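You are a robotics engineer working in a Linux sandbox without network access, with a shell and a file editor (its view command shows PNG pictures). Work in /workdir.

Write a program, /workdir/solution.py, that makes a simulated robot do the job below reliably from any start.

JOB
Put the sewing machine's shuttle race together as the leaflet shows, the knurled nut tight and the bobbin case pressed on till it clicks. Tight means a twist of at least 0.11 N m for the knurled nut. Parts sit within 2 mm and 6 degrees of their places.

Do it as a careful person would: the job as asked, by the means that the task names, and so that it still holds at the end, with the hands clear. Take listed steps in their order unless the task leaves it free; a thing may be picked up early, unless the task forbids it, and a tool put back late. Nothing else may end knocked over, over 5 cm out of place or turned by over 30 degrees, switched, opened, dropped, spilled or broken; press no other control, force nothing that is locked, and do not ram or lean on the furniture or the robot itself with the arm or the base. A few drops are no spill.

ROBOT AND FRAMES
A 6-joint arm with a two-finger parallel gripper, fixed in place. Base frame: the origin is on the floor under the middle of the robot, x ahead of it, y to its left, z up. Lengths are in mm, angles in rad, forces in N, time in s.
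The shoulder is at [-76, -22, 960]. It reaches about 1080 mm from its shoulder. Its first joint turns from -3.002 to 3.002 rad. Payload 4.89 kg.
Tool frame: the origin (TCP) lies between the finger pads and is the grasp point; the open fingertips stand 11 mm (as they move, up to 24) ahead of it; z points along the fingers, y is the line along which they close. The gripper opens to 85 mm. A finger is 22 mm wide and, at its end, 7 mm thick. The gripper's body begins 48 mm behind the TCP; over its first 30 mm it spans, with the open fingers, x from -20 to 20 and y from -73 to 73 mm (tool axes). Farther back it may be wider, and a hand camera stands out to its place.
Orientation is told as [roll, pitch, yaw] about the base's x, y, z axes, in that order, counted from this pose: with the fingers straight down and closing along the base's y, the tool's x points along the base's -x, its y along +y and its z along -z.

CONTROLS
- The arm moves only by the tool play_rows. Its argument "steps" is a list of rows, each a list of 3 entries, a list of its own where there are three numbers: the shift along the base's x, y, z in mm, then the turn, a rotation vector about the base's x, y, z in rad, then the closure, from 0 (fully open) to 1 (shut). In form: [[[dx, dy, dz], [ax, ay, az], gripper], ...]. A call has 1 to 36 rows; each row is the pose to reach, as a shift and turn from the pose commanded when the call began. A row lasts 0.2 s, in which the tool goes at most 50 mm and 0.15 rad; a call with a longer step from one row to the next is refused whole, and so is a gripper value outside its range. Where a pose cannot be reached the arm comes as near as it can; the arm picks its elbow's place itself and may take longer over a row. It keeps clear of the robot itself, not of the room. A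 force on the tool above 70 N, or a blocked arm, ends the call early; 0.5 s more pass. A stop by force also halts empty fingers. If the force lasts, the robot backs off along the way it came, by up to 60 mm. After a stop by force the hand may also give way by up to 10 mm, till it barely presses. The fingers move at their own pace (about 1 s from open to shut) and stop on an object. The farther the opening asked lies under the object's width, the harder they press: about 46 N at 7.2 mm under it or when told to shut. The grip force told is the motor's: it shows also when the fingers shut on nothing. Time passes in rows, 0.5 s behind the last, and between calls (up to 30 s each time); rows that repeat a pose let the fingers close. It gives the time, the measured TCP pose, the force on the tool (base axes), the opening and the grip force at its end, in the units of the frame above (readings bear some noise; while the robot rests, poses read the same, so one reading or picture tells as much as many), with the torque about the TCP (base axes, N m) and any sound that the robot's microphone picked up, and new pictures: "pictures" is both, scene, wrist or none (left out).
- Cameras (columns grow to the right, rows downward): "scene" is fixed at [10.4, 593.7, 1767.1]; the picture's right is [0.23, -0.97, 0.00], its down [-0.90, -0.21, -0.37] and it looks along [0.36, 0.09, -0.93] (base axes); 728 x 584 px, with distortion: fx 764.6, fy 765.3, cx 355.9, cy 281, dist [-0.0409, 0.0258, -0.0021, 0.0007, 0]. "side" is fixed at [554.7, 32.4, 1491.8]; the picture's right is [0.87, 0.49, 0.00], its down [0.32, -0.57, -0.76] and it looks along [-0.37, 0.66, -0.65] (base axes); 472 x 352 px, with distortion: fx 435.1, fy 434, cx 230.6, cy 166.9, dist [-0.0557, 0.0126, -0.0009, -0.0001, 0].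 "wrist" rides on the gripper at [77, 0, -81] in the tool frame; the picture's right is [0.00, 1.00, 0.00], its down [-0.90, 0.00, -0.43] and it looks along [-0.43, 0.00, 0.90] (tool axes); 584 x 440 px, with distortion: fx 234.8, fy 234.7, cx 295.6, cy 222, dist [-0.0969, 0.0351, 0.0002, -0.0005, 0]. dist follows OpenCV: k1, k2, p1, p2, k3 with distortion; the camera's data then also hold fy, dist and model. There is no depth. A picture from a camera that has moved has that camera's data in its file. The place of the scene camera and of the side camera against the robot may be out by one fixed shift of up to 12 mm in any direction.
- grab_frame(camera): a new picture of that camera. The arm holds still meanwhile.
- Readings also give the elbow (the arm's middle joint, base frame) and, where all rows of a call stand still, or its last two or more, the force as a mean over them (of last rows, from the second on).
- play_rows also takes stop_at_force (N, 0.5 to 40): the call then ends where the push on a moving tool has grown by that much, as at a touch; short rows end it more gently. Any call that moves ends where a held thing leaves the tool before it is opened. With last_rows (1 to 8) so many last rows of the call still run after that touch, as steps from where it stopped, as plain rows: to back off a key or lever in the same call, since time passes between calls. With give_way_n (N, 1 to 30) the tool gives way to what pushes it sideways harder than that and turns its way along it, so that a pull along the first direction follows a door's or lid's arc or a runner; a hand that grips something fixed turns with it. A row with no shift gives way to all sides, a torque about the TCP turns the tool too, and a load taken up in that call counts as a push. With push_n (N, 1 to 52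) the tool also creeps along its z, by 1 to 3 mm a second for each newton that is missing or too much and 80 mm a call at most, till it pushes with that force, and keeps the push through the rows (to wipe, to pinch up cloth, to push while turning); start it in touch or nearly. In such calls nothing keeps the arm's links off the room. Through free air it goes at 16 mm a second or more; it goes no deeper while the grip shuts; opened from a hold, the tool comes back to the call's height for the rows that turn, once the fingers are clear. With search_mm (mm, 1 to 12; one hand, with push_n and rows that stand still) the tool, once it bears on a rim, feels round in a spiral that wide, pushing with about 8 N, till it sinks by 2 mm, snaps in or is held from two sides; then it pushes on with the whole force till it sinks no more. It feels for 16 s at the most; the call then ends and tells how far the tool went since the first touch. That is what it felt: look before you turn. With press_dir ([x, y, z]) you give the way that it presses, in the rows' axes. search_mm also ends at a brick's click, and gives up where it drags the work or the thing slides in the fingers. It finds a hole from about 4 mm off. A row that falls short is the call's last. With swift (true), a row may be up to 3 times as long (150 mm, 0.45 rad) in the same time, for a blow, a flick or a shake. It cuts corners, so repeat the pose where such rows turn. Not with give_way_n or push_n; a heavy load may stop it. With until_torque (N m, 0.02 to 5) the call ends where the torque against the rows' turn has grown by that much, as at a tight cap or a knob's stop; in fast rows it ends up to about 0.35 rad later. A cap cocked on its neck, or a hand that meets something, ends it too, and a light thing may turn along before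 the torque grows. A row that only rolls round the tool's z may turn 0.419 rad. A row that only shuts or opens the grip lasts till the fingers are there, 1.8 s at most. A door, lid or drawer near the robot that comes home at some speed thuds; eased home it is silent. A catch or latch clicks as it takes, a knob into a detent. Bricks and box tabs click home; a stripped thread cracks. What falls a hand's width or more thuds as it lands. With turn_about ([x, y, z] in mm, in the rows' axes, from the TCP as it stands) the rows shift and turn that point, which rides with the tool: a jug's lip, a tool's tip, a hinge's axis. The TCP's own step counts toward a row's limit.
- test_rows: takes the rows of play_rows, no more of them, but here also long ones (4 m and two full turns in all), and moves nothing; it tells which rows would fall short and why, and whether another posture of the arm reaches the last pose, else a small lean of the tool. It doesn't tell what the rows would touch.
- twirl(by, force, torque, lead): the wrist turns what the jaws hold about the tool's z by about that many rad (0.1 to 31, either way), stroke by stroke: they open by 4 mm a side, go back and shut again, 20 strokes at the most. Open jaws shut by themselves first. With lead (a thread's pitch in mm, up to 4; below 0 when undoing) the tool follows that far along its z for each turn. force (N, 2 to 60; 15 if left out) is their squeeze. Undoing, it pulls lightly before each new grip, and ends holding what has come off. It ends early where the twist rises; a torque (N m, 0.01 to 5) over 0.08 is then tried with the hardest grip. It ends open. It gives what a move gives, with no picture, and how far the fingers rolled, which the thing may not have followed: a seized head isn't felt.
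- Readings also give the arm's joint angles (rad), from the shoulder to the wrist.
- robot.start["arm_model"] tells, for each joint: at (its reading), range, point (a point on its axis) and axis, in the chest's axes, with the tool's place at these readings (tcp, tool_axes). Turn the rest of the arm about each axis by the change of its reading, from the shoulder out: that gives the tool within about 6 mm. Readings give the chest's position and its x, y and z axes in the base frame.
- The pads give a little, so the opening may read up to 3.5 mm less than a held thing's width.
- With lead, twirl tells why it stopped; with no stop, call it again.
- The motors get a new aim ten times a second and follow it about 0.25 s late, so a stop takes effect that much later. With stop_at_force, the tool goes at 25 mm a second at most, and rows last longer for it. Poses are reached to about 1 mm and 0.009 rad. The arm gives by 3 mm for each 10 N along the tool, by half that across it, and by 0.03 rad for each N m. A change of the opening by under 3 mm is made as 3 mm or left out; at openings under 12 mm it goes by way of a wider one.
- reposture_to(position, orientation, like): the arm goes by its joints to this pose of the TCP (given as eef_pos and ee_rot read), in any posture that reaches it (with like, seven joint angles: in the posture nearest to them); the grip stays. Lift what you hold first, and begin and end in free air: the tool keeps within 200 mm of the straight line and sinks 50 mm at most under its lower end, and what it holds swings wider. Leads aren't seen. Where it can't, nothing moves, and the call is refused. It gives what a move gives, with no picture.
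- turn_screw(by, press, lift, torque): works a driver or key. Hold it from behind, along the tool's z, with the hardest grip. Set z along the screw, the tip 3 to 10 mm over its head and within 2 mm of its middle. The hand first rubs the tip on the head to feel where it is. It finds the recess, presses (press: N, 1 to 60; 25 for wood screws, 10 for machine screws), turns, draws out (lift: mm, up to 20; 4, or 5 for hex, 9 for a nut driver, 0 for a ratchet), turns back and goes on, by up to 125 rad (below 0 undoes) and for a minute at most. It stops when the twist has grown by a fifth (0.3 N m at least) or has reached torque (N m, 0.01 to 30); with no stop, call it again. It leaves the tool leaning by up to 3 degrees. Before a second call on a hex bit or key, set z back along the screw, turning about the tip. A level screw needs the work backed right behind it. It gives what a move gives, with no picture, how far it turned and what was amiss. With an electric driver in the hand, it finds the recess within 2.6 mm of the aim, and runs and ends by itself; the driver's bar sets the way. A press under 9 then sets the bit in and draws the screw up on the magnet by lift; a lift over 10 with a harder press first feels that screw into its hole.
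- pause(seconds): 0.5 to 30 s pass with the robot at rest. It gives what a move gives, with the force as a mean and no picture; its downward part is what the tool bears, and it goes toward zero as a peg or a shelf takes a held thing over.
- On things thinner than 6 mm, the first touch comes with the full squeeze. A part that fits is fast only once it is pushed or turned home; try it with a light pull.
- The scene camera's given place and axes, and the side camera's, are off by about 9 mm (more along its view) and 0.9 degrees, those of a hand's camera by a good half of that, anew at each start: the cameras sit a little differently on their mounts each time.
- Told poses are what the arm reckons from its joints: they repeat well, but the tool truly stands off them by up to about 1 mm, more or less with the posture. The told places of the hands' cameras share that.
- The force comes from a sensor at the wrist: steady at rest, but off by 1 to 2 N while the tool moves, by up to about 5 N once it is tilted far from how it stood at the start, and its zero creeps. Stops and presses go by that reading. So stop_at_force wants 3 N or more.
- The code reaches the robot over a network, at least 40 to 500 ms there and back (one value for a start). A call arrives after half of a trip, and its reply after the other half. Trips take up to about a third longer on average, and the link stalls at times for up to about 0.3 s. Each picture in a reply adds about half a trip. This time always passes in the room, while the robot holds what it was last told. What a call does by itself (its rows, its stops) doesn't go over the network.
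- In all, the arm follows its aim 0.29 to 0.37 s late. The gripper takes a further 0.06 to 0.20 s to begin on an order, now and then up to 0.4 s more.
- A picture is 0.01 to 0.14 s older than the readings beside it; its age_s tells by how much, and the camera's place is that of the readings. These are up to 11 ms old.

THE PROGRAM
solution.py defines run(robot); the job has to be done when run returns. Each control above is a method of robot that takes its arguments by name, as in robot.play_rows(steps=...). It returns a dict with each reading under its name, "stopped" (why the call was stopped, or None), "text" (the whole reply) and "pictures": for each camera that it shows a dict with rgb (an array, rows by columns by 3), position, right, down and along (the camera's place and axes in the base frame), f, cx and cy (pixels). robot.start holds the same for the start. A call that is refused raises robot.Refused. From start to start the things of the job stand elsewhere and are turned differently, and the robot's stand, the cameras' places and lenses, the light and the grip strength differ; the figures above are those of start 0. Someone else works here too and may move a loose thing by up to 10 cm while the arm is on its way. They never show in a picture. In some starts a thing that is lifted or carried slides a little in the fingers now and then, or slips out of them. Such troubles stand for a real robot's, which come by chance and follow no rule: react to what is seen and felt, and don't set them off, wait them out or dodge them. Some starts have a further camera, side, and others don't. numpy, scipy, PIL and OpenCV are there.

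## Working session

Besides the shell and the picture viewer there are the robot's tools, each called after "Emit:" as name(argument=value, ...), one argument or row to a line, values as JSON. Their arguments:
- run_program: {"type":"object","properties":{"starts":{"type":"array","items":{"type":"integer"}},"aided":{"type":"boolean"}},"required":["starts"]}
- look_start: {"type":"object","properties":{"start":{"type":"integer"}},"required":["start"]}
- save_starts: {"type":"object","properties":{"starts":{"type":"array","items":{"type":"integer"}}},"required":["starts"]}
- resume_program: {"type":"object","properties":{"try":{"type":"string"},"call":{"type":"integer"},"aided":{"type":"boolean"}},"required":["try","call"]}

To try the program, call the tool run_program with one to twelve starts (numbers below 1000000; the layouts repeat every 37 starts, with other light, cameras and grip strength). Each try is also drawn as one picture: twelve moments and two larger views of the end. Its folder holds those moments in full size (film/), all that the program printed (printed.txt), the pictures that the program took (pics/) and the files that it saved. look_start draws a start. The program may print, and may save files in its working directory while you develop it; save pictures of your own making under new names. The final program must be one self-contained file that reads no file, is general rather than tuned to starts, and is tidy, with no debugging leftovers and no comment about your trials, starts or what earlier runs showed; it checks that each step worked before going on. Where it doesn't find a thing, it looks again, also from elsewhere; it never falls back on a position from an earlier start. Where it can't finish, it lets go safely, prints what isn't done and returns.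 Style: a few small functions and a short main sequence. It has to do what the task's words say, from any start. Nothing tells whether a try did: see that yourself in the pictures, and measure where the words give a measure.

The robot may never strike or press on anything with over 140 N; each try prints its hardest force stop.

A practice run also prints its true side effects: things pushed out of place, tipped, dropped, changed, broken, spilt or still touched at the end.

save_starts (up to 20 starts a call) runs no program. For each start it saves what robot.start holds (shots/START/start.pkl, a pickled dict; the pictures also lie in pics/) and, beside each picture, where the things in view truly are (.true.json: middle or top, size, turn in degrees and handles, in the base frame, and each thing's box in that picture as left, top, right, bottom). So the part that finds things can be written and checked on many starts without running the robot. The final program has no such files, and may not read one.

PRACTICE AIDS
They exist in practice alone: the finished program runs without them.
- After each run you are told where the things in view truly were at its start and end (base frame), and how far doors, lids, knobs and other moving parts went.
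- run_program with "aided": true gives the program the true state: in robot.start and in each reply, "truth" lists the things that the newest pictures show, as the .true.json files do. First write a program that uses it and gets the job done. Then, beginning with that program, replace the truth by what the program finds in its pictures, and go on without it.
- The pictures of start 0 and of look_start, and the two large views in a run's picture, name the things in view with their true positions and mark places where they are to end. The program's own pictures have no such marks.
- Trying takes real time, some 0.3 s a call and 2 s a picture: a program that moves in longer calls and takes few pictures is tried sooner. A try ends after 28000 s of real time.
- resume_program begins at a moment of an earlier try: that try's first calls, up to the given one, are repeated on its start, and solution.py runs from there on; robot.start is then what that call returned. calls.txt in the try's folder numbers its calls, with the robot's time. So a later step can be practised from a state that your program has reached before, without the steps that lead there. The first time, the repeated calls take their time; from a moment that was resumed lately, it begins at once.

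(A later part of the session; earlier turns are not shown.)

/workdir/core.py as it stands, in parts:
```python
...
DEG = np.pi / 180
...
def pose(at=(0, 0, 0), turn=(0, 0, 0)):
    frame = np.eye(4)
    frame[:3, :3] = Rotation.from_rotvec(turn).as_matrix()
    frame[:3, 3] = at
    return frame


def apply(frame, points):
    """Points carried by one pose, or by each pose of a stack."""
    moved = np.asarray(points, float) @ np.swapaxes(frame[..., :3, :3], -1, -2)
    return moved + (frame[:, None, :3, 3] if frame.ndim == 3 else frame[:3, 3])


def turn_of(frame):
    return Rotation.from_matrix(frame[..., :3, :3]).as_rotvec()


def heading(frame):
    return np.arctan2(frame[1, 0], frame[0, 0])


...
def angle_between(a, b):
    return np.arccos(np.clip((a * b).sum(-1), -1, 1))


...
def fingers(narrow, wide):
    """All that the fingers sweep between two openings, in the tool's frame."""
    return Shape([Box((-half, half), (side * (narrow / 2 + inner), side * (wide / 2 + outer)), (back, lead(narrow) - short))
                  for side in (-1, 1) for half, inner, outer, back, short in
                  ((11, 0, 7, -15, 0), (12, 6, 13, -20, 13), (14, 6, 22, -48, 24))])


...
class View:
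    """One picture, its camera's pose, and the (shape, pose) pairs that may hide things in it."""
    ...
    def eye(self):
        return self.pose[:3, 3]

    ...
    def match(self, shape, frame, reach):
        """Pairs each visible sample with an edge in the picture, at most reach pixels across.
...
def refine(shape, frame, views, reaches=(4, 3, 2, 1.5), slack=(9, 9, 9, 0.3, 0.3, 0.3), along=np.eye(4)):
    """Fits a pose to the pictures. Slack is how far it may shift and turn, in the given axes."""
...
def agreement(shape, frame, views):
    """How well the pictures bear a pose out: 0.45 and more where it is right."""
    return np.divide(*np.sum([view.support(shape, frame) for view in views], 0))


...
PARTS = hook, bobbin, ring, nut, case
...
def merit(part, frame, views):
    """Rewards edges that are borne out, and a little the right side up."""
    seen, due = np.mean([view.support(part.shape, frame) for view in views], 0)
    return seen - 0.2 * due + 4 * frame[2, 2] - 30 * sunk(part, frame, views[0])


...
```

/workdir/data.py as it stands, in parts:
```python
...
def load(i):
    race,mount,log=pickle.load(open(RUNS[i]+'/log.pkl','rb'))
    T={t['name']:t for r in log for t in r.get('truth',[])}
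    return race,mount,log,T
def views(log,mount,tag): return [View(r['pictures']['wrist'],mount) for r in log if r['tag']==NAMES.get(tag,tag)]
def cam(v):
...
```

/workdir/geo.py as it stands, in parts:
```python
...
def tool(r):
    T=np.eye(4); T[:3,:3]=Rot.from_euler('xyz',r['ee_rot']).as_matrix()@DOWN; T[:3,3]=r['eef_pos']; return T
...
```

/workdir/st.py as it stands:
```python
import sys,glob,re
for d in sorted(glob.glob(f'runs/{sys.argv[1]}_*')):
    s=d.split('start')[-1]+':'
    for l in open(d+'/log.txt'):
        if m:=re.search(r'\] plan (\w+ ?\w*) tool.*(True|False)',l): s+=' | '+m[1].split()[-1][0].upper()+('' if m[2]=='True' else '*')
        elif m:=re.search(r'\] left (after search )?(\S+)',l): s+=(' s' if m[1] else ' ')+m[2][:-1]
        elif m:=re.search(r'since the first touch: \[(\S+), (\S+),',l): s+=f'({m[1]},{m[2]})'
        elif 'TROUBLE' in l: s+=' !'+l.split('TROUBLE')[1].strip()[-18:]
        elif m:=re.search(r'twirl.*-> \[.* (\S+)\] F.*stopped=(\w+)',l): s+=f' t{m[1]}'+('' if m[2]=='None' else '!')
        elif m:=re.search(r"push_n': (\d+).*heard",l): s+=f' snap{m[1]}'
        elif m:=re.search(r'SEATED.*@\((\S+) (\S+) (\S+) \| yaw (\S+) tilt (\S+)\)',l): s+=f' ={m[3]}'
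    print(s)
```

Emit:
run_program(
  starts=[41,43,44,45,46,48,49,51,53,54,56,57],
  aided=true,
)

```text
start 41: the program ran to its end; ended at 809 s after 297 calls; force stops 0; side effects: none; picture: runs/012_start41/film.png
truly, at the start (base frame, mm): shuttle hook middle [320.0, 699.0, 777.0], turned 63.0 degrees; orange bobbin middle [414.0, 654.0, 781.0], turned -45.0 degrees; race ring middle [565.0, 452.0, 773.0], turned 166.0 degrees; knurled nut middle [748.0, 468.0, 766.0], turned 137.0 degrees; bobbin case middle [397.0, 832.0, 767.0], turned -11.0 degrees; shuttle race block middle [520.0, 619.0, 792.0], turned -45.0 degrees; shuttle race work board middle [513.0, 612.0, 768.0], turned -45.0 degrees
truly, at the end (base frame, mm): shuttle hook middle [522.0, 622.0, 803.0], turned -43.0 degrees; orange bobbin middle [519.0, 619.0, 806.0], turned -36.0 degrees; race ring middle [520.0, 619.0, 809.0], turned -45.0 degrees; knurled nut middle [493.0, 646.0, 816.0], turned 123.0 degrees; bobbin case middle [524.0, 624.0, 809.0], turned -45.0 degrees; shuttle race block middle [520.0, 619.0, 792.0], turned -45.0 degrees; shuttle race work board middle [513.0, 612.0, 768.0], turned -45.0 degrees; shuttle race leaflet middle [629.0, 856.0, 891.0], turned -45.0 degrees; left table drawer middle [432.0, 715.0, 666.0], slid to 0.0 (shut 0.0, open 240.0); phone pouch middle [909.0, 710.0, 765.0], its own corners [[773.0, 623.0, 759.0], [839.0, 557.0, 759.0], [1036.0, 744.0, 761.0], [957.0, 849.0, 764.0]], 100% lying open
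truly, parts that move: left table drawer slides from 0 (shut) to 240 (open) mm: 0 at the start, 0 to 0 on the way, 0 at the end; table leaf turns from 0 (shut) to 119 (open) degrees: -0 at the start, -0 to -0 on the way, -0 at the end; thread take-up lever slides from -35 (shut) to 12 (open) mm: -35 at the start, -35 to -35 on the way, -35 at the end; needle bar slides from -3 (shut) to 29 (open) mm: 29 at the start, 29 to 29 on the way, 29 at the end; thread tension dial turns from -120 (shut) to 120 (open) degrees: 0 at the start, 0 to 0 on the way, 0 at the end; foot pressure screw turns from -180 (shut) to 180 (open) degrees: 0 at the start, 0 to 0 on the way, 0 at the end; presser foot slides from 0 (shut) to 10 (open) mm: 1 at the start, 1 to 1 on the way, 1 at the end; slide plate slides from 0 (shut) to 52 (open) mm: 0 at the start, 0 to 0 on the way, 0 at the end
The shuttle race is together.
calls 297 pics 98 clock 808.5 cpu 123

start 43: the program ran to its end; ended at 833 s after 300 calls; force stops 0; side effects: none; picture: runs/012_start43/film.png
truly, at the start (base frame, mm): shuttle hook middle [751.0, 618.0, 768.0], turned 78.0 degrees; orange bobbin middle [449.0, 690.0, 781.0], turned -45.0 degrees; race ring middle [421.0, 778.0, 773.0], turned -6.0 degrees; knurled nut middle [635.0, 486.0, 775.0], turned -134.0 degrees; bobbin case middle [664.0, 685.0, 767.0], turned 163.0 degrees; shuttle race block middle [555.0, 654.0, 792.0], turned -45.0 degrees; shuttle race work board middle [548.0, 647.0, 768.0], turned -45.0 degrees
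truly, at the end (base frame, mm): shuttle hook middle [555.0, 653.0, 803.0], turned -44.0 degrees; orange bobbin middle [553.0, 651.0, 806.0], turned -49.0 degrees; race ring middle [552.0, 651.0, 809.0], turned -46.0 degrees; knurled nut middle [526.0, 679.0, 816.0], turned -131.0 degrees; bobbin case middle [557.0, 655.0, 809.0], turned -44.0 degrees; shuttle race block middle [553.0, 651.0, 792.0], turned -45.0 degrees; shuttle race work board middle [548.0, 647.0, 768.0], turned -45.0 degrees; shuttle race leaflet middle [664.0, 891.0, 891.0], turned -45.0 degrees; left table drawer middle [467.0, 751.0, 666.0], slid to 0.0 (shut 0.0, open 240.0); phone pouch middle [944.0, 746.0, 765.0], its own corners [[808.0, 659.0, 759.0], [874.0, 592.0, 759.0], [1071.0, 779.0, 761.0], [992.0, 885.0, 764.0]], 100% lying open
truly, parts that move: left table drawer slides from 0 (shut) to 240 (open) mm: 0 at the start, 0 to 0 on the way, 0 at the end; table leaf turns from 0 (shut) to 119 (open) degrees: -0 at the start, -0 to -0 on the way, -0 at the end; needle bar slides from -3 (shut) to 29 (open) mm: 29 at the start, 29 to 29 on the way, 29 at the end; presser foot slides from 0 (shut) to 10 (open) mm: 1 at the start, 1 to 1 on the way, 1 at the end; thread take-up lever slides from -35 (shut) to 12 (open) mm: -35 at the start, -35 to -35 on the way, -35 at the end; thread tension dial turns from -120 (shut) to 120 (open) degrees: 0 at the start, 0 to 0 on the way, 0 at the end; stitch length lever turns from 30 (shut) to -28 (open) degrees: 22 at the start, 22 to 22 on the way, 22 at the end
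The shuttle race is together.
calls 300 pics 112 clock 832.9 cpu 129

start 44: the program ran to its end; ended at 930 s after 355 calls; force stops 0; side effects: none; picture: runs/012_start44/film.png
truly, at the start (base frame, mm): shuttle hook middle [522.0, 711.0, 768.0], turned -53.0 degrees; orange bobbin middle [308.0, 689.0, 781.0], turned -45.0 degrees; race ring middle [564.0, 519.0, 773.0], turned 166.0 degrees; knurled nut middle [436.0, 728.0, 775.0], turned 115.0 degrees; bobbin case middle [224.0, 783.0, 767.0], turned 118.0 degrees
truly, at the end (base frame, mm): shuttle hook middle [414.0, 656.0, 803.0], turned -45.0 degrees; orange bobbin middle [412.0, 654.0, 806.0], turned -45.0 degrees; race ring middle [413.0, 654.0, 809.0], turned -45.0 degrees; knurled nut middle [385.0, 681.0, 816.0], turned 105.0 degrees; bobbin case middle [417.0, 659.0, 809.0], turned -42.0 degrees; shuttle race block middle [412.0, 654.0, 792.0], turned -45.0 degrees; shuttle race work board middle [406.0, 647.0, 768.0], turned -45.0 degrees; shuttle race leaflet middle [523.0, 891.0, 891.0], turned -45.0 degrees; left table drawer middle [326.0, 750.0, 666.0], slid to 0.0 (shut 0.0, open 240.0); phone pouch middle [803.0, 745.0, 765.0], its own corners [[667.0, 659.0, 759.0], [733.0, 592.0, 759.0], [930.0, 779.0, 761.0], [850.0, 885.0, 764.0]], 100% lying open
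truly, parts that move: left table drawer slides from 0 (shut) to 240 (open) mm: 0 at the start, 0 to 0 on the way, 0 at the end; table leaf turns from 0 (shut) to 119 (open) degrees: -0 at the start, -0 to -0 on the way, -0 at the end; needle bar slides from -3 (shut) to 29 (open) mm: 29 at the start, 29 to 29 on the way, 29 at the end; thread tension dial turns from -120 (shut) to 120 (open) degrees: 0 at the start, 0 to 0 on the way, 0 at the end; presser foot slides from 0 (shut) to 10 (open) mm: 1 at the start, 1 to 1 on the way, 1 at the end; slide plate slides from 0 (shut) to 52 (open) mm: 0 at the start, 0 to 0 on the way, 0 at the end; stitch length lever turns from 30 (shut) to -28 (open) degrees: 22 at the start, 22 to 22 on the way, 22 at the end; thread take-up lever slides from -35 (shut) to 12 (open) mm: -35 at the start, -35 to -35 on the way, -35 at the end
Trying again: a move was stopped.
The shuttle race is together.
calls 355 pics 134 clock 929.5 cpu 164

start 45: the program ran to its end; ended at 735 s after 256 calls; force stops 0; side effects: none; picture: runs/012_start45/film.png
truly, at the start (base frame, mm): shuttle hook middle [280.0, 805.0, 768.0], turned 0.0 degrees; orange bobbin middle [378.0, 690.0, 781.0], turned -45.0 degrees; race ring middle [706.0, 556.0, 769.0], turned -139.0 degrees; knurled nut middle [686.0, 625.0, 766.0], turned -14.0 degrees; bobbin case middle [476.0, 785.0, 776.0], turned 55.0 degrees
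truly, at the end (base frame, mm): shuttle hook middle [487.0, 658.0, 803.0], turned -46.0 degrees; orange bobbin middle [484.0, 655.0, 806.0], turned -60.0 degrees; race ring middle [484.0, 654.0, 809.0], turned -45.0 degrees; knurled nut middle [457.0, 681.0, 816.0], turned -30.0 degrees; bobbin case middle [489.0, 660.0, 809.0], turned -45.0 degrees; shuttle race block middle [484.0, 655.0, 792.0], turned -45.0 degrees; shuttle race work board middle [477.0, 647.0, 768.0], turned -45.0 degrees; shuttle race leaflet middle [593.0, 891.0, 891.0], turned -45.0 degrees; left table drawer middle [397.0, 751.0, 666.0], slid to 0.0 (shut 0.0, open 240.0); phone pouch middle [874.0, 746.0, 765.0], its own corners [[737.0, 659.0, 759.0], [804.0, 592.0, 759.0], [1000.0, 779.0, 761.0], [921.0, 885.0, 764.0]], 100% lying open
truly, parts that move: left table drawer slides from 0 (shut) to 240 (open) mm: 0 at the start, 0 to 0 on the way, 0 at the end; table leaf turns from 0 (shut) to 119 (open) degrees: -0 at the start, -0 to -0 on the way, -0 at the end; thread take-up lever slides from -35 (shut) to 12 (open) mm: -35 at the start, -35 to -35 on the way, -35 at the end; needle bar slides from -3 (shut) to 29 (open) mm: 29 at the start, 29 to 29 on the way, 29 at the end; thread tension dial turns from -120 (shut) to 120 (open) degrees: 0 at the start, 0 to 0 on the way, 0 at the end; foot pressure screw turns from -180 (shut) to 180 (open) degrees: 0 at the start, 0 to 0 on the way, 0 at the end; presser foot slides from 0 (shut) to 10 (open) mm: 1 at the start, 1 to 1 on the way, 1 at the end; slide plate slides from 0 (shut) to 52 (open) mm: 0 at the start, 0 to 0 on the way, 0 at the end
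The shuttle race is together.
calls 256 pics 93 clock 734.6 cpu 107

start 46: the program ran to its end; ended at 697 s after 259 calls; force stops 0; side effects: none; picture: runs/012_start46/film.png
truly, at the start (base frame, mm): shuttle hook middle [372.0, 787.0, 768.0], turned -14.0 degrees; orange bobbin middle [414.0, 654.0, 781.0], turned -45.0 degrees; race ring middle [578.0, 685.0, 773.0], turned -39.0 degrees; knurled nut middle [431.0, 752.0, 775.0], turned -5.0 degrees; bobbin case middle [484.0, 548.0, 776.0], turned 133.0 degrees; shuttle race block middle [520.0, 619.0, 792.0], turned -45.0 degrees; shuttle race work board middle [513.0, 612.0, 768.0], turned -45.0 degrees
truly, at the end (base frame, mm): shuttle hook middle [522.0, 622.0, 803.0], turned -46.0 degrees; orange bobbin middle [520.0, 620.0, 806.0], turned -47.0 degrees; race ring middle [520.0, 619.0, 809.0], turned -45.0 degrees; knurled nut middle [493.0, 646.0, 816.0], turned -12.0 degrees; bobbin case middle [525.0, 625.0, 809.0], turned -44.0 degrees; shuttle race block middle [520.0, 619.0, 792.0], turned -45.0 degrees; shuttle race work board middle [513.0, 612.0, 768.0], turned -45.0 degrees; shuttle race leaflet middle [629.0, 856.0, 891.0], turned -45.0 degrees; left table drawer middle [432.0, 715.0, 666.0], slid to 0.0 (shut 0.0, open 240.0)
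truly, parts that move: left table drawer slides from 0 (shut) to 240 (open) mm: 0 at the start, 0 to 0 on the way, 0 at the end; table leaf turns from 0 (shut) to 119 (open) degrees: -0 at the start, -0 to -0 on the way, -0 at the end; stitch length lever turns from 30 (shut) to -28 (open) degrees: 22 at the start, 22 to 22 on the way, 22 at the end; presser foot slides from 0 (shut) to 10 (open) mm: 1 at the start, 1 to 1 on the way, 1 at the end; thread tension dial turns from -120 (shut) to 120 (open) degrees: 0 at the start, 0 to 0 on the way, 0 at the end; needle bar slides from -3 (shut) to 29 (open) mm: 29 at the start, 29 to 29 on the way, 29 at the end; thread take-up lever slides from -35 (shut) to 12 (open) mm: -35 at the start, -35 to -35 on the way, -35 at the end; presser foot lever turns from 0 (shut) to 80 (open) degrees: -0 at the start, -0 to -0 on the way, -0 at the end
The shuttle race is together.
calls 259 pics 97 clock 697.0 cpu 114

start 48: the program ran to its end; ended at 708 s after 231 calls; force stops 0; side effects: none; picture: runs/012_start48/film.png
truly, at the start (base frame, mm): shuttle hook middle [966.0, 176.0, 777.0], turned -110.0 degrees; orange bobbin middle [855.0, 120.0, 781.0], turned -90.0 degrees; race ring middle [887.0, -201.0, 769.0], turned -8.0 degrees; knurled nut middle [879.0, -140.0, 775.0], turned 139.0 degrees; bobbin case middle [874.0, 229.0, 767.0], turned 147.0 degrees; shuttle race block middle [905.0, 20.0, 792.0], turned -90.0 degrees; shuttle race work board middle [895.0, 20.0, 768.0], turned -90.0 degrees
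truly, at the end (base frame, mm): shuttle hook middle [910.0, 21.0, 803.0], turned -91.0 degrees; orange bobbin middle [906.0, 21.0, 806.0], turned -89.0 degrees; race ring middle [905.0, 20.0, 809.0], turned -90.0 degrees; knurled nut middle [905.0, 58.0, 816.0], turned 128.0 degrees; bobbin case middle [913.0, 21.0, 809.0], turned -89.0 degrees; shuttle race block middle [905.0, 20.0, 792.0], turned -90.0 degrees; shuttle race work board middle [895.0, 20.0, 768.0], turned -90.0 degrees; shuttle race leaflet middle [1150.0, 110.0, 891.0], turned -90.0 degrees; left table drawer middle [911.0, 150.0, 666.0], slid to 0.0 (shut 0.0, open 240.0)
truly, parts that move: left table drawer slides from 0 (shut) to 240 (open) mm: 0 at the start, 0 to 0 on the way, 0 at the end; table leaf turns from 0 (shut) to 119 (open) degrees: -0 at the start, -0 to -0 on the way, -0 at the end; needle bar slides from -3 (shut) to 29 (open) mm: 29 at the start, 29 to 29 on the way, 29 at the end; foot pressure screw turns from -180 (shut) to 180 (open) degrees: 0 at the start, 0 to 0 on the way, 0 at the end; presser foot slides from 0 (shut) to 10 (open) mm: 1 at the start, 1 to 1 on the way, 1 at the end; stitch length lever turns from 30 (shut) to -28 (open) degrees: 22 at the start, 22 to 22 on the way, 22 at the end; thread take-up lever slides from -35 (shut) to 12 (open) mm: -35 at the start, -35 to -35 on the way, -35 at the end; thread tension dial turns from -120 (shut) to 120 (open) degrees: 0 at the start, 0 to 0 on the way, 0 at the end
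The shuttle race is together.
calls 231 pics 84 clock 707.8 cpu 101

start 49: the program ran to its end; ended at 927 s after 326 calls; force stops 0; side effects: none; picture: runs/012_start49/film.png
truly, at the start (base frame, mm): shuttle hook middle [200.0, 782.0, 768.0], turned 16.0 degrees; orange bobbin middle [307.0, 690.0, 781.0], turned -45.0 degrees; race ring middle [573.0, 612.0, 773.0], turned 162.0 degrees; knurled nut middle [459.0, 766.0, 767.0], turned -52.0 degrees; bobbin case middle [436.0, 499.0, 776.0], turned -123.0 degrees; shuttle race block middle [413.0, 654.0, 792.0], turned -45.0 degrees; shuttle race work board middle [406.0, 647.0, 768.0], turned -45.0 degrees
truly, at the end (base frame, mm): shuttle hook middle [415.0, 657.0, 803.0], turned -45.0 degrees; orange bobbin middle [413.0, 655.0, 806.0], turned -38.0 degrees; race ring middle [413.0, 655.0, 809.0], turned -45.0 degrees; knurled nut middle [387.0, 681.0, 816.0], turned -150.0 degrees; bobbin case middle [418.0, 659.0, 809.0], turned -45.0 degrees; shuttle race block middle [414.0, 654.0, 792.0], turned -45.0 degrees; shuttle race work board middle [406.0, 647.0, 768.0], turned -45.0 degrees; shuttle race leaflet middle [523.0, 891.0, 891.0], turned -45.0 degrees; left table drawer middle [326.0, 751.0, 666.0], slid to 0.0 (shut 0.0, open 240.0); phone pouch middle [803.0, 746.0, 765.0], its own corners [[666.0, 659.0, 759.0], [733.0, 592.0, 759.0], [929.0, 779.0, 761.0], [850.0, 885.0, 764.0]], 100% lying open
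truly, parts that move: left table drawer slides from 0 (shut) to 240 (open) mm: 0 at the start, 0 to 0 on the way, 0 at the end; table leaf turns from 0 (shut) to 119 (open) degrees: -0 at the start, -0 to -0 on the way, -0 at the end; foot pressure screw turns from -180 (shut) to 180 (open) degrees: 0 at the start, 0 to 0 on the way, 0 at the end; stitch length lever turns from 30 (shut) to -28 (open) degrees: 22 at the start, 22 to 22 on the way, 22 at the end; thread take-up lever slides from -35 (shut) to 12 (open) mm: -35 at the start, -35 to -35 on the way, -35 at the end; needle bar slides from -3 (shut) to 29 (open) mm: 29 at the start, 29 to 29 on the way, 29 at the end; thread tension dial turns from -120 (shut) to 120 (open) degrees: 0 at the start, 0 to 0 on the way, 0 at the end; presser foot slides from 0 (shut) to 10 (open) mm: 1 at the start, 1 to 1 on the way, 1 at the end
Trying again: the fingers missed the knurled nut.
The shuttle race is together.
calls 326 pics 115 clock 926.6 cpu 127

start 51: the program ran to its end; ended at 742 s after 263 calls; force stops 0; side effects: none; picture: runs/012_start51/film.png
truly, at the start (base frame, mm): shuttle hook middle [898.0, 318.0, 768.0], turned 2.0 degrees; orange bobbin middle [855.0, 170.0, 781.0], turned -90.0 degrees; race ring middle [945.0, -143.0, 771.0], turned 126.0 degrees; knurled nut middle [836.0, 59.0, 775.0], turned -21.0 degrees; bobbin case middle [807.0, 253.0, 776.0], turned -108.0 degrees; shuttle race block middle [905.0, 70.0, 792.0], turned -90.0 degrees; shuttle race work board middle [895.0, 70.0, 768.0], turned -90.0 degrees
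truly, at the end (base frame, mm): shuttle hook middle [908.0, 67.0, 803.0], turned -87.0 degrees; orange bobbin middle [904.0, 67.0, 806.0], turned -90.0 degrees; race ring middle [905.0, 67.0, 809.0], turned -89.0 degrees; knurled nut middle [905.0, 105.0, 816.0], turned -43.0 degrees; bobbin case middle [911.0, 67.0, 809.0], turned -90.0 degrees; shuttle race block middle [905.0, 67.0, 792.0], turned -89.0 degrees; shuttle race work board middle [895.0, 70.0, 768.0], turned -90.0 degrees; shuttle race leaflet middle [1150.0, 160.0, 891.0], turned -90.0 degrees; left table drawer middle [911.0, 200.0, 666.0], slid to 0.0 (shut 0.0, open 240.0)
truly, parts that move: left table drawer slides from 0 (shut) to 240 (open) mm: 0 at the start, 0 to 0 on the way, 0 at the end; table leaf turns from 0 (shut) to 119 (open) degrees: -0 at the start, -0 to -0 on the way, -0 at the end; thread take-up lever slides from -35 (shut) to 12 (open) mm: -35 at the start, -35 to -35 on the way, -35 at the end; needle bar slides from -3 (shut) to 29 (open) mm: 29 at the start, 29 to 29 on the way, 29 at the end; thread tension dial turns from -120 (shut) to 120 (open) degrees: 0 at the start, 0 to 0 on the way, 0 at the end; presser foot slides from 0 (shut) to 10 (open) mm: 1 at the start, 1 to 1 on the way, 1 at the end
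The shuttle race is together.
calls 263 pics 96 clock 742.0 cpu 103

start 53: the program ran to its end; ended at 737 s after 260 calls; force stops 0; side effects: none; picture: runs/012_start53/film.png
truly, at the start (base frame, mm): shuttle hook middle [440.0, 678.0, 777.0], turned -30.0 degrees; orange bobbin middle [343.0, 583.0, 781.0], turned -45.0 degrees; race ring middle [651.0, 493.0, 771.0], turned 16.0 degrees; knurled nut middle [620.0, 368.0, 766.0], turned 79.0 degrees; bobbin case middle [318.0, 653.0, 776.0], turned 43.0 degrees; shuttle race block middle [449.0, 548.0, 792.0], turned -45.0 degrees; shuttle race work board middle [442.0, 541.0, 768.0], turned -45.0 degrees
truly, at the end (base frame, mm): shuttle hook middle [453.0, 550.0, 803.0], turned -47.0 degrees; orange bobbin middle [450.0, 548.0, 806.0], turned -43.0 degrees; race ring middle [449.0, 548.0, 809.0], turned -45.0 degrees; knurled nut middle [423.0, 575.0, 816.0], turned 68.0 degrees; bobbin case middle [455.0, 553.0, 809.0], turned -44.0 degrees; shuttle race block middle [449.0, 548.0, 792.0], turned -45.0 degrees; shuttle race work board middle [442.0, 541.0, 768.0], turned -45.0 degrees; shuttle race leaflet middle [558.0, 785.0, 891.0], turned -45.0 degrees; left table drawer middle [362.0, 644.0, 666.0], slid to 0.0 (shut 0.0, open 240.0); phone pouch middle [839.0, 639.0, 765.0], its own corners [[702.0, 553.0, 759.0], [768.0, 486.0, 759.0], [965.0, 673.0, 761.0], [886.0, 779.0, 764.0]], 100% lying open
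truly, parts that move: left table drawer slides from 0 (shut) to 240 (open) mm: 0 at the start, 0 to 0 on the way, 0 at the end; table leaf turns from 0 (shut) to 119 (open) degrees: -0 at the start, -0 to -0 on the way, -0 at the end; needle bar slides from -3 (shut) to 29 (open) mm: 29 at the start, 29 to 29 on the way, 29 at the end; presser foot slides from 0 (shut) to 10 (open) mm: 1 at the start, 1 to 1 on the way, 1 at the end; slide plate slides from 0 (shut) to 52 (open) mm: 0 at the start, 0 to 0 on the way, 0 at the end; thread take-up lever slides from -35 (shut) to 12 (open) mm: -35 at the start, -35 to -35 on the way, -35 at the end; thread tension dial turns from -120 (shut) to 120 (open) degrees: 0 at the start, 0 to 0 on the way, 0 at the end
The shuttle race is together.
calls 260 pics 96 clock 736.7 cpu 115

start 54: the program ran to its end; ended at 738 s after 341 calls; force stops 0; side effects: none; picture: runs/012_start54/film.png
truly, at the start (base frame, mm): shuttle hook middle [399.0, 626.0, 777.0], turned -98.0 degrees; orange bobbin middle [378.0, 690.0, 781.0], turned -45.0 degrees; race ring middle [612.0, 670.0, 770.0], turned -41.0 degrees; knurled nut middle [533.0, 468.0, 775.0], turned 177.0 degrees; bobbin case middle [407.0, 795.0, 777.0], turned 21.0 degrees
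truly, at the end (base frame, mm): shuttle hook middle [486.0, 657.0, 803.0], turned -43.0 degrees; orange bobbin middle [483.0, 655.0, 806.0], turned -63.0 degrees; race ring middle [484.0, 655.0, 809.0], turned -45.0 degrees; knurled nut middle [446.0, 658.0, 795.0], turned 1.0 degrees; bobbin case middle [407.0, 796.0, 777.0], turned 21.0 degrees; shuttle race block middle [484.0, 654.0, 792.0], turned -45.0 degrees; shuttle race work board middle [477.0, 647.0, 768.0], turned -45.0 degrees; shuttle race leaflet middle [593.0, 891.0, 891.0], turned -45.0 degrees; left table drawer middle [397.0, 751.0, 666.0], slid to 0.0 (shut 0.0, open 240.0); phone pouch middle [874.0, 746.0, 765.0], its own corners [[737.0, 659.0, 759.0], [804.0, 592.0, 759.0], [1000.0, 779.0, 761.0], [921.0, 885.0, 764.0]], 100% lying open
truly, parts that move: left table drawer slides from 0 (shut) to 240 (open) mm: 0 at the start, 0 to 0 on the way, 0 at the end; table leaf turns from 0 (shut) to 119 (open) degrees: -0 at the start, -0 to -0 on the way, -0 at the end; needle bar slides from -3 (shut) to 29 (open) mm: 29 at the start, 29 to 29 on the way, 29 at the end; thread tension dial turns from -120 (shut) to 120 (open) degrees: 0 at the start, 0 to 0 on the way, 0 at the end; presser foot slides from 0 (shut) to 10 (open) mm: 1 at the start, 1 to 1 on the way, 1 at the end; slide plate slides from 0 (shut) to 52 (open) mm: 0 at the start, 0 to 0 on the way, 0 at the end; stitch length lever turns from 30 (shut) to -28 (open) degrees: 22 at the start, 22 to 22 on the way, 22 at the end; presser foot lever turns from 0 (shut) to 80 (open) degrees: -0 at the start, -0 to -0 on the way, -0 at the end
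Trying again: a move was stopped.
Trying again: a move was stopped.
Trying again: a move was stopped.
Stopped: the hand cannot get at the knurled nut. Not done: knurled nut, bobbin case
calls 341 pics 127 clock 738.2 cpu 125

start 56: the program ran to its end; ended at 775 s after 275 calls; force stops 0; side effects: none; picture: runs/012_start56/film.png
truly, at the start (base frame, mm): shuttle hook middle [969.0, 56.0, 783.0], turned -70.0 degrees; orange bobbin middle [855.0, 270.0, 781.0], turned -90.0 degrees; race ring middle [860.0, 24.0, 773.0], turned 130.0 degrees; knurled nut middle [805.0, 287.0, 775.0], turned -11.0 degrees; bobbin case middle [827.0, 225.0, 776.0], turned -43.0 degrees
truly, at the end (base frame, mm): shuttle hook middle [910.0, 170.0, 803.0], turned -91.0 degrees; orange bobbin middle [907.0, 171.0, 806.0], turned -109.0 degrees; race ring middle [906.0, 170.0, 809.0], turned -91.0 degrees; knurled nut middle [906.0, 208.0, 816.0], turned -29.0 degrees; bobbin case middle [913.0, 170.0, 809.0], turned -90.0 degrees; shuttle race block middle [906.0, 170.0, 792.0], turned -90.0 degrees; shuttle race work board middle [895.0, 170.0, 768.0], turned -90.0 degrees; shuttle race leaflet middle [1150.0, 260.0, 891.0], turned -90.0 degrees; left table drawer middle [911.0, 300.0, 666.0], slid to 0.0 (shut 0.0, open 240.0)
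truly, parts that move: left table drawer slides from 0 (shut) to 240 (open) mm: 0 at the start, 0 to 0 on the way, 0 at the end; table leaf turns from 0 (shut) to 119 (open) degrees: -0 at the start, -0 to -0 on the way, -0 at the end; needle bar slides from -3 (shut) to 29 (open) mm: 29 at the start, 29 to 29 on the way, 29 at the end; foot pressure screw turns from -180 (shut) to 180 (open) degrees: 0 at the start, 0 to 0 on the way, 0 at the end; slide plate slides from 0 (shut) to 52 (open) mm: 0 at the start, 0 to 0 on the way, 0 at the end; presser foot slides from 0 (shut) to 10 (open) mm: 1 at the start, 1 to 1 on the way, 1 at the end; thread take-up lever slides from -35 (shut) to 12 (open) mm: -35 at the start, -35 to -35 on the way, -35 at the end
Trying again: a move was stopped.
Trying again: a move was stopped.
The shuttle race is together.
calls 275 pics 92 clock 774.8 cpu 111

start 57: the program ran to its end; ended at 801 s after 279 calls; force stops 0; side effects: none; picture: runs/012_start57/film.png
truly, at the start (base frame, mm): shuttle hook middle [368.0, 772.0, 777.0], turned -2.0 degrees; orange bobbin middle [378.0, 689.0, 781.0], turned -45.0 degrees; race ring middle [604.0, 533.0, 777.0], turned 155.0 degrees; knurled nut middle [700.0, 519.0, 766.0], turned -141.0 degrees; bobbin case middle [296.0, 724.0, 776.0], turned 152.0 degrees
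truly, at the end (base frame, mm): shuttle hook middle [487.0, 657.0, 803.0], turned -44.0 degrees; orange bobbin middle [485.0, 654.0, 806.0], turned -43.0 degrees; race ring middle [484.0, 655.0, 809.0], turned -45.0 degrees; knurled nut middle [457.0, 681.0, 816.0], turned -129.0 degrees; bobbin case middle [490.0, 659.0, 809.0], turned -45.0 degrees; shuttle race block middle [484.0, 654.0, 792.0], turned -45.0 degrees; shuttle race work board middle [477.0, 647.0, 768.0], turned -45.0 degrees; shuttle race leaflet middle [594.0, 891.0, 891.0], turned -45.0 degrees; left table drawer middle [397.0, 750.0, 666.0], slid to 0.0 (shut 0.0, open 240.0); phone pouch middle [874.0, 745.0, 765.0], its own corners [[737.0, 659.0, 759.0], [804.0, 592.0, 759.0], [1000.0, 779.0, 761.0], [921.0, 885.0, 764.0]], 100% lying open
truly, parts that move: left table drawer slides from 0 (shut) to 240 (open) mm: 0 at the start, 0 to 0 on the way, 0 at the end; table leaf turns from 0 (shut) to 119 (open) degrees: -0 at the start, -0 to -0 on the way, -0 at the end; needle bar slides from -3 (shut) to 29 (open) mm: 29 at the start, 29 to 29 on the way, 29 at the end; thread tension dial turns from -120 (shut) to 120 (open) degrees: 0 at the start, 0 to 0 on the way, 0 at the end; foot pressure screw turns from -180 (shut) to 180 (open) degrees: 0 at the start, 0 to 0 on the way, 0 at the end; slide plate slides from 0 (shut) to 52 (open) mm: 0 at the start, 0 to 0 on the way, 0 at the end; presser foot slides from 0 (shut) to 10 (open) mm: 1 at the start, 1 to 1 on the way, 1 at the end; stitch length lever turns from 30 (shut) to -28 (open) degrees: 22 at the start, 22 to 22 on the way, 22 at the end
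Trying again: a move was stopped.
The shuttle race is together.
calls 279 pics 102 clock 801.1 cpu 128
```

```bash
cd /workdir; python3 st.py 012; echo; grep -vE "\] (race|aim) " runs/012_start54/log.txt | sed -E 's/stopped=stopped in row/row/; s/: the force on the tool changed by as much as was ask//; s/ slid @\([^)]*\)//' | tail -n 34 | cut -c1-215
```

```text
41: | H 1.8(-1.6,-1.9) s1.2 =26.1 | B -0.4 =33.4 | R 0.0 =36.1 | N 4.8 t72.5 t71.5 t71.1! =40.6 | C* | C* | C 12.3(-1.9,1.0) s1.8 snap34 =32.9
43: | H 9.8(-2.5,-2.1) s-0.3 =26.3 | B -0.0 =33.6 | R -0.0 =36.3 | N 3.5 t70.8 t68.7 t68.5! =40.7 | C* | C 0.3 snap34 =33.4
44: | H 9.3(1.0,1.3) s5.8 -0.4 =26.4 | B -0.3 =34.0 | R !a move was stopped | R -0.2 =36.6 | N 9.0(-0.2,1.6) s3.9 t69.7 t69.2! =41.5 | C* | C 1.3 snap24 =33.2
45: | H 0.5 =26.3 | B 0.0 =34.3 | R 0.2 =36.9 | N 5.1 t72.8 t71.8 t71.6! =41.4 | C 1.3 snap34 =33.1
46: | H -0.1 =26.6 | B -0.8 =34.2 | R 0.3 =36.4 | N 4.5 t72.5 t71.1 t70.6! =40.5 | C 11.4(0.3,1.2) s0.9 snap34 =33.3
48: | H 0.0 =26.5 | B 0.1 =33.9 | R 0.3 =36.6 | N 4.5 t72.5 t70.4 t70.1! =41.6 | C 1.2 snap34 =32.9
49: | H 10.0(-1.4,-0.8) s0.0 =26.4 | B 0.0 =34.1 | R -0.5 =36.5 | N* !ed the knurled nut | N* | N* | N 8.9(1.3,1.4) s3.7 t72.9 t70.6! =41.0 | C 10.5(-2.0,0.1) s0.3 snap34 =33.1
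51: | H 7.8(2.1,-2.2) s3.9 7.3(-0.2,-3.5) s6.0 8.3(1.0,0.4) s-0.3 =26.5 | B -0.0 =33.9 | R 0.1 =36.6 | N 9.1(-1.1,0.3) s4.5 t71.2 t69.5 t68.3! =41.6 | C 1.3 snap34 =32.9
53: | H -0.3 =26.4 | B 0.1 =33.6 | R -0.0 =36.6 | N 5.0 t72.9 t72.7 t72.5! =40.9 | C 0.8 snap34 =32.9
54: | H 7.4(0.4,0.1) s-0.5 =26.4 | B 0.3 =34.4 | R 0.3 =36.7 | N !a move was stopped | N* !a move was stopped | N* !a move was stopped | N* | N 5.0 t72.2!
56: | H* | H 9.4(1.6,0.6) s-0.7 =26.7 | B !a move was stopped | B 0.0 =33.8 | R !a move was stopped | R -0.1 =36.8 | N 4.8 t74.4 t73.2 t72.5! =41.4 | C 1.3 snap24 =33.0
57: | H 0.0 =26.5 | B -0.5 =34.0 | R 0.1 =36.7 | N !a move was stopped | N 4.6 t71.5 t70.4 t69.8! =41.8 | C 10.8(1.0,0.5) s0.7 snap34 =33.3

[181 p72 t378] inspect knurled nut @(109.4 173.4 31.9 | yaw -81.5 tilt 81.8) 0.00  TRUE mid(48.8 -83.1 8.3) yaw 63 tilt 180
[188 p75 t393] inspect knurled nut @(-0.3 -1.5 49.9 | yaw 54.3 tilt 171.3) 0.00  TRUE mid(48.9 -82.9 8.3) yaw 63 tilt 180
[194 p78 t406] inspect knurled nut @(-0.6 -0.7 31.7 | yaw 34.4 tilt 0.0) 0.00  TRUE mid(48.9 -83.0 8.3) yaw 63 tilt 180
[200 p81 t419] inspect knurled nut @(0.2 -1.4 49.6 | yaw -79.6 tilt 171.4) 0.00  TRUE mid(49.4 -83.0 8.3) yaw 63 tilt 180
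[226 p93 t472] inspect knurled nut @(56.3 -78.2 8.8 | yaw -56.3 tilt 90.2) 0.32  TRUE mid(49.4 -83.0 8.3) yaw 63 tilt 180
[226 p93 t472] plan knurled nut tool @(32.4 -94.0 25.7 | yaw 34.0 tilt 119.8) width 19.60 goal @(100.7 -54.0 0.0 | yaw -59.6 tilt 0.0) False  TRUE mid(49.4 -83.0 8.3) yaw 63 tilt 180
[233 p94 t493] before pick knurled nut @(55.5 -78.7 8.7 | yaw -56.4 tilt 90.2) 0.32 (-0.00 -0.09 0.92 | 0.0 -0.1 -0.0)  TRUE mid(49.4 -83.0 8.3) yaw 63 tilt 180
[236 p95 t497] gripped knurled nut (-0.11 0.73 0.08 | -0.0 -0.3 0.1) 18.40  TRUE mid(48.7 -82.3 8.3) yaw 63 tilt 180
   <239> play_rows {} -> [ 59.  -77.6  60.3] F[0.2, 0.1, -1.5] M[-0.12, -0.09, -0.01] w0.0 g47.2 row 16: the held thing left the tool; the commanded pose is :: 
[239 p95 t503] TROUBLE a move was stopped
[248 p98 t522] inspect knurled nut @(60.5 -28.8 17.7 | yaw 80.8 tilt 92.6) 0.00  TRUE mid(154.0 -78.4 9.3) yaw 145 tilt 90
[266 p107 t560] inspect knurled nut @(158.0 -72.1 9.0 | yaw -36.6 tilt 87.7) 0.53  TRUE mid(154.0 -78.4 9.3) yaw 145 tilt 90
[266 p107 t560] plan knurled nut tool @(143.2 -95.7 27.0 | yaw -135.0 tilt 122.1) width 19.60 goal @(145.7 -53.7 0.0 | yaw -29.6 tilt 0.0) False  TRUE mid(154.0 -78.4 9.3) yaw 145 tilt 90
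[272 p108 t577] before pick knurled nut @(158.1 -72.1 9.0 | yaw -36.6 tilt 87.7) 0.50 (0.03 0.06 0.05 | -0.0 -0.0 0.0)  TRUE mid(154.0 -78.4 9.3) yaw 145 tilt 90
[275 p109 t581] gripped knurled nut (0.27 0.32 0.10 | -0.3 0.1 -0.2) 18.40  TRUE mid(154.0 -78.4 10.3) yaw 141 tilt 90
   <279> play_rows {} -> [149.3 -36.9  48.7] F[-0.1, -0.3, 0.5] M[0.09, -0.04, 0.01] w0.0 g35.7 row 16: the held thing left the tool; the commanded pose is :: 
[279 p109 t592] TROUBLE a move was stopped
[288 p112 t612] inspect knurled nut @(148.6 -45.8 10.0 | yaw 163.5 tilt 92.2) 0.48  TRUE mid(151.1 -38.8 9.3) yaw 166 tilt 90
[288 p112 t612] plan knurled nut tool @(152.0 -25.0 30.8 | yaw -107.9 tilt 161.6) width 19.60 goal @(145.6 -40.1 1.0 | yaw -179.6 tilt 10.0) False  TRUE mid(151.1 -38.8 9.3) yaw 166 tilt 90
[292 p113 t624] before pick knurled nut @(148.5 -45.7 10.0 | yaw 163.5 tilt 92.2) 0.42 (0.13 -0.03 0.11 | -0.0 -0.1 0.0)  TRUE mid(151.1 -38.8 9.3) yaw 166 tilt 90
[295 p114 t628] gripped knurled nut (0.34 -0.28 -0.04 | -0.1 -0.1 0.2) 18.70  TRUE mid(149.7 -38.8 9.3) yaw 163 tilt 90
[301 p115 t640] in hand knurled nut @(144.8 -41.4 13.9 | yaw -179.3 tilt 9.9) 0.25 13.86 (0.22 0.16 0.02 | -0.0 -0.0 -0.2) 0.45 53.70 1.34  TRUE mid(144.7 -39.6 21.3) yaw 148 tilt 7
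   <302> play_rows {'stop_at_force': 4} -> [140.1 -57.3  25.6] F[0.8, -0.8, -3.1] M[0.2, -0.45, 0.12] w18.7 g59.1 row 14 :: 
[302 p115 t644] set down knurled nut @(145.6 -40.1 1.0 | yaw -179.6 tilt 10.0) @(145.7 -37.1 1.4 | yaw 179.6 tilt 8.4)  TRUE mid(144.7 -39.6 21.3) yaw 148 tilt 7
[313 p118 t669] inspect knurled nut @(144.8 -40.0 -0.5 | yaw 111.5 tilt 0.0) 0.50  TRUE mid(144.7 -39.6 8.3) yaw 147 tilt 0
[313 p118 t669] plan knurled nut tool @(144.8 -40.0 26.9 | yaw -98.5 tilt 180.0) width 19.60 goal @(-38.0 0.0 41.3 | yaw 111.5 tilt 0.0) True  TRUE mid(144.7 -39.6 8.3) yaw 147 tilt 0
[316 p119 t679] before pick knurled nut @(144.7 -39.8 -0.5 | yaw 111.5 tilt 0.0) 0.55 (0.25 0.04 -0.00 | 0.0 -0.0 0.0)  TRUE mid(144.7 -39.6 8.3) yaw 147 tilt 0
[319 p120 t682] gripped knurled nut (0.32 -0.22 -0.35 | 0.2 0.1 0.1) 18.40  TRUE mid(144.0 -40.3 8.3) yaw 149 tilt 0
[324 p121 t689] in hand knurled nut @(-38.7 -0.7 58.6 | yaw 111.6 tilt 0.2) 0.33 26.81 (-0.09 0.43 -0.01 | -0.0 -0.0 -0.0) 0.50 55.36 1.28  TRUE mid(-38.5 -1.2 67.3) yaw 149 tilt 0
   <329> play_rows {'stop_at_force': 4} -> [-37.8  -2.7  75.5] F[0.1, -0.3, 0.3] M[0.08, -0.01, 0.01] w18.4 g58.5 row 9e :: 
[330 p124 t695] left 5.01 (-0.13 -0.22 -4.93 | 0.3 -0.2 -0.1)
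[330 p124 t695] down knurled nut @(-37.6 -0.0 46.2 | yaw 111.5 tilt 0.4)  TRUE mid(-38.2 -2.9 59.3) yaw 150 tilt 2
   <331> twirl {'by': 31, 'torque': 0.16, 'lead': 0.8} -> [-36.5  -2.5  72.2] F[0.0, -0.3, -0.9] M[0.03, -0.05, 0.01] w4.4 g56.1 stopped=the grip shut on nothing :: mean force: [0.58, -0.53, -0.61] / fingers rolled:
[340 p127 t734] inspect knurled nut @(-35.5 -31.4 26.3 | yaw 136.1 tilt 81.1) 0.32  TRUE mid(-29.7 -24.2 28.3) yaw 46 tilt 180
```

```bash
cd /workdir && cat > t26.py <<'E'
from data import *
import re,sys
P={p.name:p for p in PARTS}; rows=[]
for d in sorted(glob.glob('runs/010_*')+glob.glob('runs/012_*'))[int(sys.argv[1])::2]:
    race,mount,pics=pickle.load(open(d+'/pics.pkl','rb')); g=None; L=open(d+'/log.txt').readlines()
    for n,l in enumerate(L):
        if m:=re.match(r'\[\d+ p(\d+) t\d+\] gripped ([a-z ]+) \(',l): g=int(m[1])
        elif (m:=re.match(r'\[\d+ p(\d+) t\d+\] in hand ([a-z ]+) @',l)) and g:
            part=P[m[2]]; h=int(m[1]); held=pics[h-1]['held']; out=[]
            for i in (g-1,g,h):
                p=pics[i-1]; v=View(p['pictures']['wrist'],mount); tool=v.told@inv(pose((77,0,-81))@np.eye(4)) 
                out.append(v)
            rows.append((d,part.name,g,h,held,[pics[i-1] for i in (g,h)],mount,''.join(L[n:n+8]))); g=None
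pickle.dump(rows,open(f'ih{sys.argv[1]}.pkl','wb')); print(len(rows))
E
for k in 0 1; do python3 t26.py $k; done
cat > t27.py <<'E'
from data import *
import re,sys
P={p.name:p for p in PARTS}
rows=pickle.load(open('ih0.pkl','rb'))+pickle.load(open('ih1.pkl','rb'))
for d,name,g,h,held,ps,mount,txt in sorted(rows,key=lambda r:r[1]):
    if name!=sys.argv[1]: continue
    part=P[name]; s=''
    E=np.array([inv(p['tool'])@View(p['pictures']['wrist']).told for p in ps]); eye=pose(E[:,:3,3].mean(0),turn_of(E).mean(0))
    for p in ps:
        v=View(p['pictures']['wrist'],mount); tool=v.told@inv(eye); v.screens=[(fingers(p['width'],p['width']),tool)]
        f0=tool@held
        f=max((refine(part.shape,f0@pose(turn=a*Z),[v],(3,2,1.5,1.5),(2,2,0,0,0,0.05),tool) for a in ((0,-.1,.1,-.25,.25) if part.keyed else (0,))),key=lambda f:merit(part,f,[v]))
        o=inv(tool)@f; dd=apply(o,part.shape.middle)-apply(held,part.shape.middle)
        s+=' | x %5.2f y %5.2f spin %5.1f agr %.2f'%(dd[0],dd[1],heading(inv(held)@o)/DEG,agreement(part.shape,f,[v]))
    m=re.search(r'\] left (\S+)',txt)
    print(d[5:].replace('start',''),h,'w%.1f'%ps[1]['width'],'slant%3d'%(angle_between(held[:3,2],-Z)/DEG),s,m and m[1])
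E
OMP_NUM_THREADS=1 python3 t27.py "knurled nut" > o0.txt & OMP_NUM_THREADS=1 python3 t27.py "shuttle hook" > o1.txt; wait; cat o0.txt; echo; cat o1.txt
```

```text
71
60
010_1 68 w19.5 slant  0  | x -0.33 y  0.40 spin   0.1 agr 0.53 | x -0.33 y  0.39 spin  -0.1 agr 0.48 4.04
010_15 66 w18.9 slant 74  | x -0.53 y  0.54 spin   0.4 agr 0.31 | x  1.26 y  0.42 spin  -0.1 agr 0.37 None
010_15 72 w19.6 slant  0  | x -0.41 y  0.60 spin  -0.0 agr 0.57 | x -0.42 y  0.64 spin   0.1 agr 0.47 4.26
010_18 60 w19.9 slant  0  | x -0.16 y  0.07 spin   0.0 agr 0.50 | x -0.09 y  0.03 spin  -0.0 agr 0.50 9.02
010_21 64 w18.5 slant  0  | x -0.53 y  0.07 spin   0.0 agr 0.49 | x -0.63 y  0.12 spin   0.1 agr 0.40 7.98
010_28 55 w19.6 slant  0  | x  0.36 y  0.13 spin  -0.1 agr 0.45 | x  0.60 y  0.12 spin  -0.1 agr 0.44 6.84
010_5 68 w20.0 slant  0  | x -0.04 y  0.39 spin   0.1 agr 0.51 | x  0.06 y  0.39 spin   0.1 agr 0.45 5.15
012_41 64 w19.7 slant  0  | x  0.59 y  0.36 spin   0.0 agr 0.54 | x  0.51 y  0.30 spin  -0.1 agr 0.40 4.85
012_44 85 w18.3 slant  0  | x -0.52 y  0.38 spin  -0.2 agr 0.48 | x -0.36 y  0.41 spin  -0.2 agr 0.42 9.04
012_46 54 w19.7 slant  0  | x -0.83 y -0.67 spin  -0.1 agr 0.50 | x -1.03 y -0.04 spin   0.2 agr 0.41 4.55
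012_49 59 w18.5 slant 89  | x -0.66 y  0.14 spin  -0.0 agr 0.44 | x -0.37 y  0.04 spin  -0.0 agr 0.45 None
012_49 65 w18.5 slant 75  | x -0.84 y -0.25 spin  -0.0 agr 0.49 | x -0.64 y -0.27 spin  -0.3 agr 0.57 None
012_49 71 w19.6 slant  0  | x -0.03 y  0.17 spin  -0.2 agr 0.56 | x  0.10 y  0.15 spin  -0.1 agr 0.50 8.95
012_53 54 w20.0 slant  0  | x  0.08 y  0.94 spin   0.1 agr 0.46 | x  0.18 y  0.91 spin   0.0 agr 0.45 5.03
012_56 71 w18.3 slant  0  | x -0.38 y  0.81 spin   0.0 agr 0.64 | x -0.47 y  1.02 spin   0.0 agr 0.58 4.87
010_13 54 w18.4 slant  0  | x  0.28 y  0.64 spin  -0.1 agr 0.51 | x  0.43 y  0.78 spin  -0.1 agr 0.42 4.74
010_2 59 w20.0 slant  0  | x -0.40 y -0.06 spin   0.1 agr 0.53 | x -0.37 y -0.07 spin   0.1 agr 0.50 4.36
010_24 59 w19.6 slant  0  | x  0.41 y -0.31 spin   0.2 agr 0.48 | x  0.48 y -0.18 spin   0.1 agr 0.43 4.73
010_31 67 w18.2 slant  0  | x -1.05 y  0.52 spin   0.1 agr 0.47 | x -0.99 y  0.51 spin   0.0 agr 0.41 4.34
012_43 64 w19.5 slant  0  | x -0.26 y -0.18 spin  -0.1 agr 0.46 | x -0.27 y -0.25 spin   0.1 agr 0.45 3.56
012_45 54 w18.5 slant  0  | x  0.60 y  0.20 spin   0.2 agr 0.54 | x  0.55 y  0.25 spin   0.2 agr 0.41 5.11
012_48 63 w20.0 slant  0  | x -0.15 y -0.37 spin   0.2 agr 0.51 | x -0.25 y -0.39 spin   0.2 agr 0.55 4.58
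012_51 74 w19.6 slant  0  | x  0.30 y -0.58 spin   0.1 agr 0.51 | x  0.10 y -0.55 spin  -0.1 agr 0.47 9.19
012_54 115 w18.7 slant 74  | x  0.34 y  0.16 spin  -0.5 agr 0.32 | x  1.13 y  0.36 spin  -0.6 agr 0.40 None
012_54 121 w18.4 slant  0  | x -0.28 y  0.98 spin  -0.0 agr 0.40 | x -0.26 y  1.03 spin  -0.0 agr 0.40 5.01
012_57 59 w18.5 slant  0  | x  0.29 y  0.47 spin   0.0 agr 0.47 | x  0.27 y  0.56 spin   0.0 agr 0.43 4.67

010_1 18 w4.7 slant  0  | x -0.32 y  0.29 spin  -0.2 agr 0.46 | x -0.22 y  0.34 spin  -0.6 agr 0.55 -0.08
010_15 18 w4.8 slant  0  | x  0.17 y  0.25 spin   2.6 agr 0.42 | x  0.20 y  0.21 spin   0.7 agr 0.51 -0.17
010_18 18 w5.2 slant 14  | x  0.12 y -0.01 spin  -0.2 agr 0.50 | x  0.28 y -0.07 spin  -0.7 agr 0.52 0.17
010_21 18 w5.2 slant 15  | x -0.21 y -0.10 spin   3.0 agr 0.57 | x -0.17 y -0.32 spin  -6.2 agr 0.56 7.82
010_28 18 w4.8 slant  0  | x -0.44 y  0.00 spin  -1.6 agr 0.38 | x -0.35 y -0.31 spin  -0.5 agr 0.45 9.36
010_5 32 w4.9 slant  0  | x -0.00 y  0.78 spin  -0.0 agr 0.51 | x  0.23 y  0.68 spin   1.2 agr 0.45 -0.46
012_41 18 w4.9 slant  0  | x -0.85 y  0.72 spin   0.8 agr 0.54 | x  0.09 y  0.29 spin  -3.3 agr 0.59 1.86
012_44 18 w5.2 slant  0  | x -0.36 y  0.35 spin   1.6 agr 0.46 | x -0.23 y  0.15 spin   2.8 agr 0.47 9.39
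012_46 18 w4.8 slant  0  | x  0.02 y -0.15 spin  -1.1 agr 0.40 | x  0.24 y -0.43 spin  -0.4 agr 0.49 -0.11
012_49 18 w4.8 slant  0  | x  0.15 y  0.15 spin   0.4 agr 0.43 | x  0.24 y -0.10 spin   1.3 agr 0.50 10.02
012_53 18 w5.2 slant  0  | x  0.42 y  0.39 spin  -2.1 agr 0.46 | x  0.45 y  0.51 spin  -1.0 agr 0.54 -0.39
012_56 18 w5.2 slant 30  | x -0.07 y  0.35 spin  -4.9 agr 0.50 | x -0.19 y  0.51 spin -13.5 agr 0.37 None
012_56 24 w5.2 slant  0  | x -0.52 y  0.48 spin   0.5 agr 0.47 | x -0.46 y  0.58 spin  -5.7 agr 0.49 9.47
010_13 18 w4.8 slant  0  | x  0.46 y -0.05 spin   3.7 agr 0.52 | x  0.61 y -0.08 spin   0.2 agr 0.66 0.08
010_17 18 w5.3 slant  0  | x  0.02 y  0.17 spin  -0.6 agr 0.38 | x  0.14 y  0.03 spin  -1.0 agr 0.49 0.35
010_2 23 w5.3 slant  0  | x  0.31 y -0.07 spin   0.8 agr 0.56 | x  0.22 y -0.01 spin   1.1 agr 0.62 -0.42
010_24 18 w4.8 slant  0  | x -0.06 y -0.18 spin  -0.4 agr 0.48 | x -0.08 y -0.16 spin  -1.2 agr 0.57 9.97
010_31 31 w4.9 slant  0  | x -0.01 y -0.19 spin   1.6 agr 0.50 | x -0.08 y -0.13 spin  -0.1 agr 0.57 -0.27
010_7 18 w5.3 slant  0  | x  0.38 y  0.66 spin  -2.5 agr 0.43 | x  0.43 y  0.51 spin   0.5 agr 0.38 0.55
012_43 18 w4.8 slant 14  | x -0.25 y -0.05 spin   2.2 agr 0.37 | x -0.20 y  0.13 spin   2.1 agr 0.42 9.83
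012_45 18 w4.8 slant  0  | x  0.38 y  0.07 spin   0.5 agr 0.41 | x  0.24 y  0.17 spin  -0.0 agr 0.52 0.58
012_48 18 w5.2 slant 15  | x -0.74 y -0.24 spin   5.4 agr 0.41 | x -0.67 y -0.30 spin   0.1 agr 0.54 0.02
012_51 18 w5.3 slant  0  | x -0.09 y -0.04 spin  -0.3 agr 0.45 | x -0.18 y -0.14 spin  -1.0 agr 0.50 7.87
012_54 18 w5.1 slant  0  | x -0.17 y  0.26 spin  -1.7 agr 0.55 | x -0.03 y -0.09 spin  -3.5 agr 0.48 7.42
012_57 18 w4.8 slant  0  | x -0.04 y  0.46 spin  -0.0 agr 0.39 | x -0.08 y  0.49 spin  -0.9 agr 0.53 0.05
```

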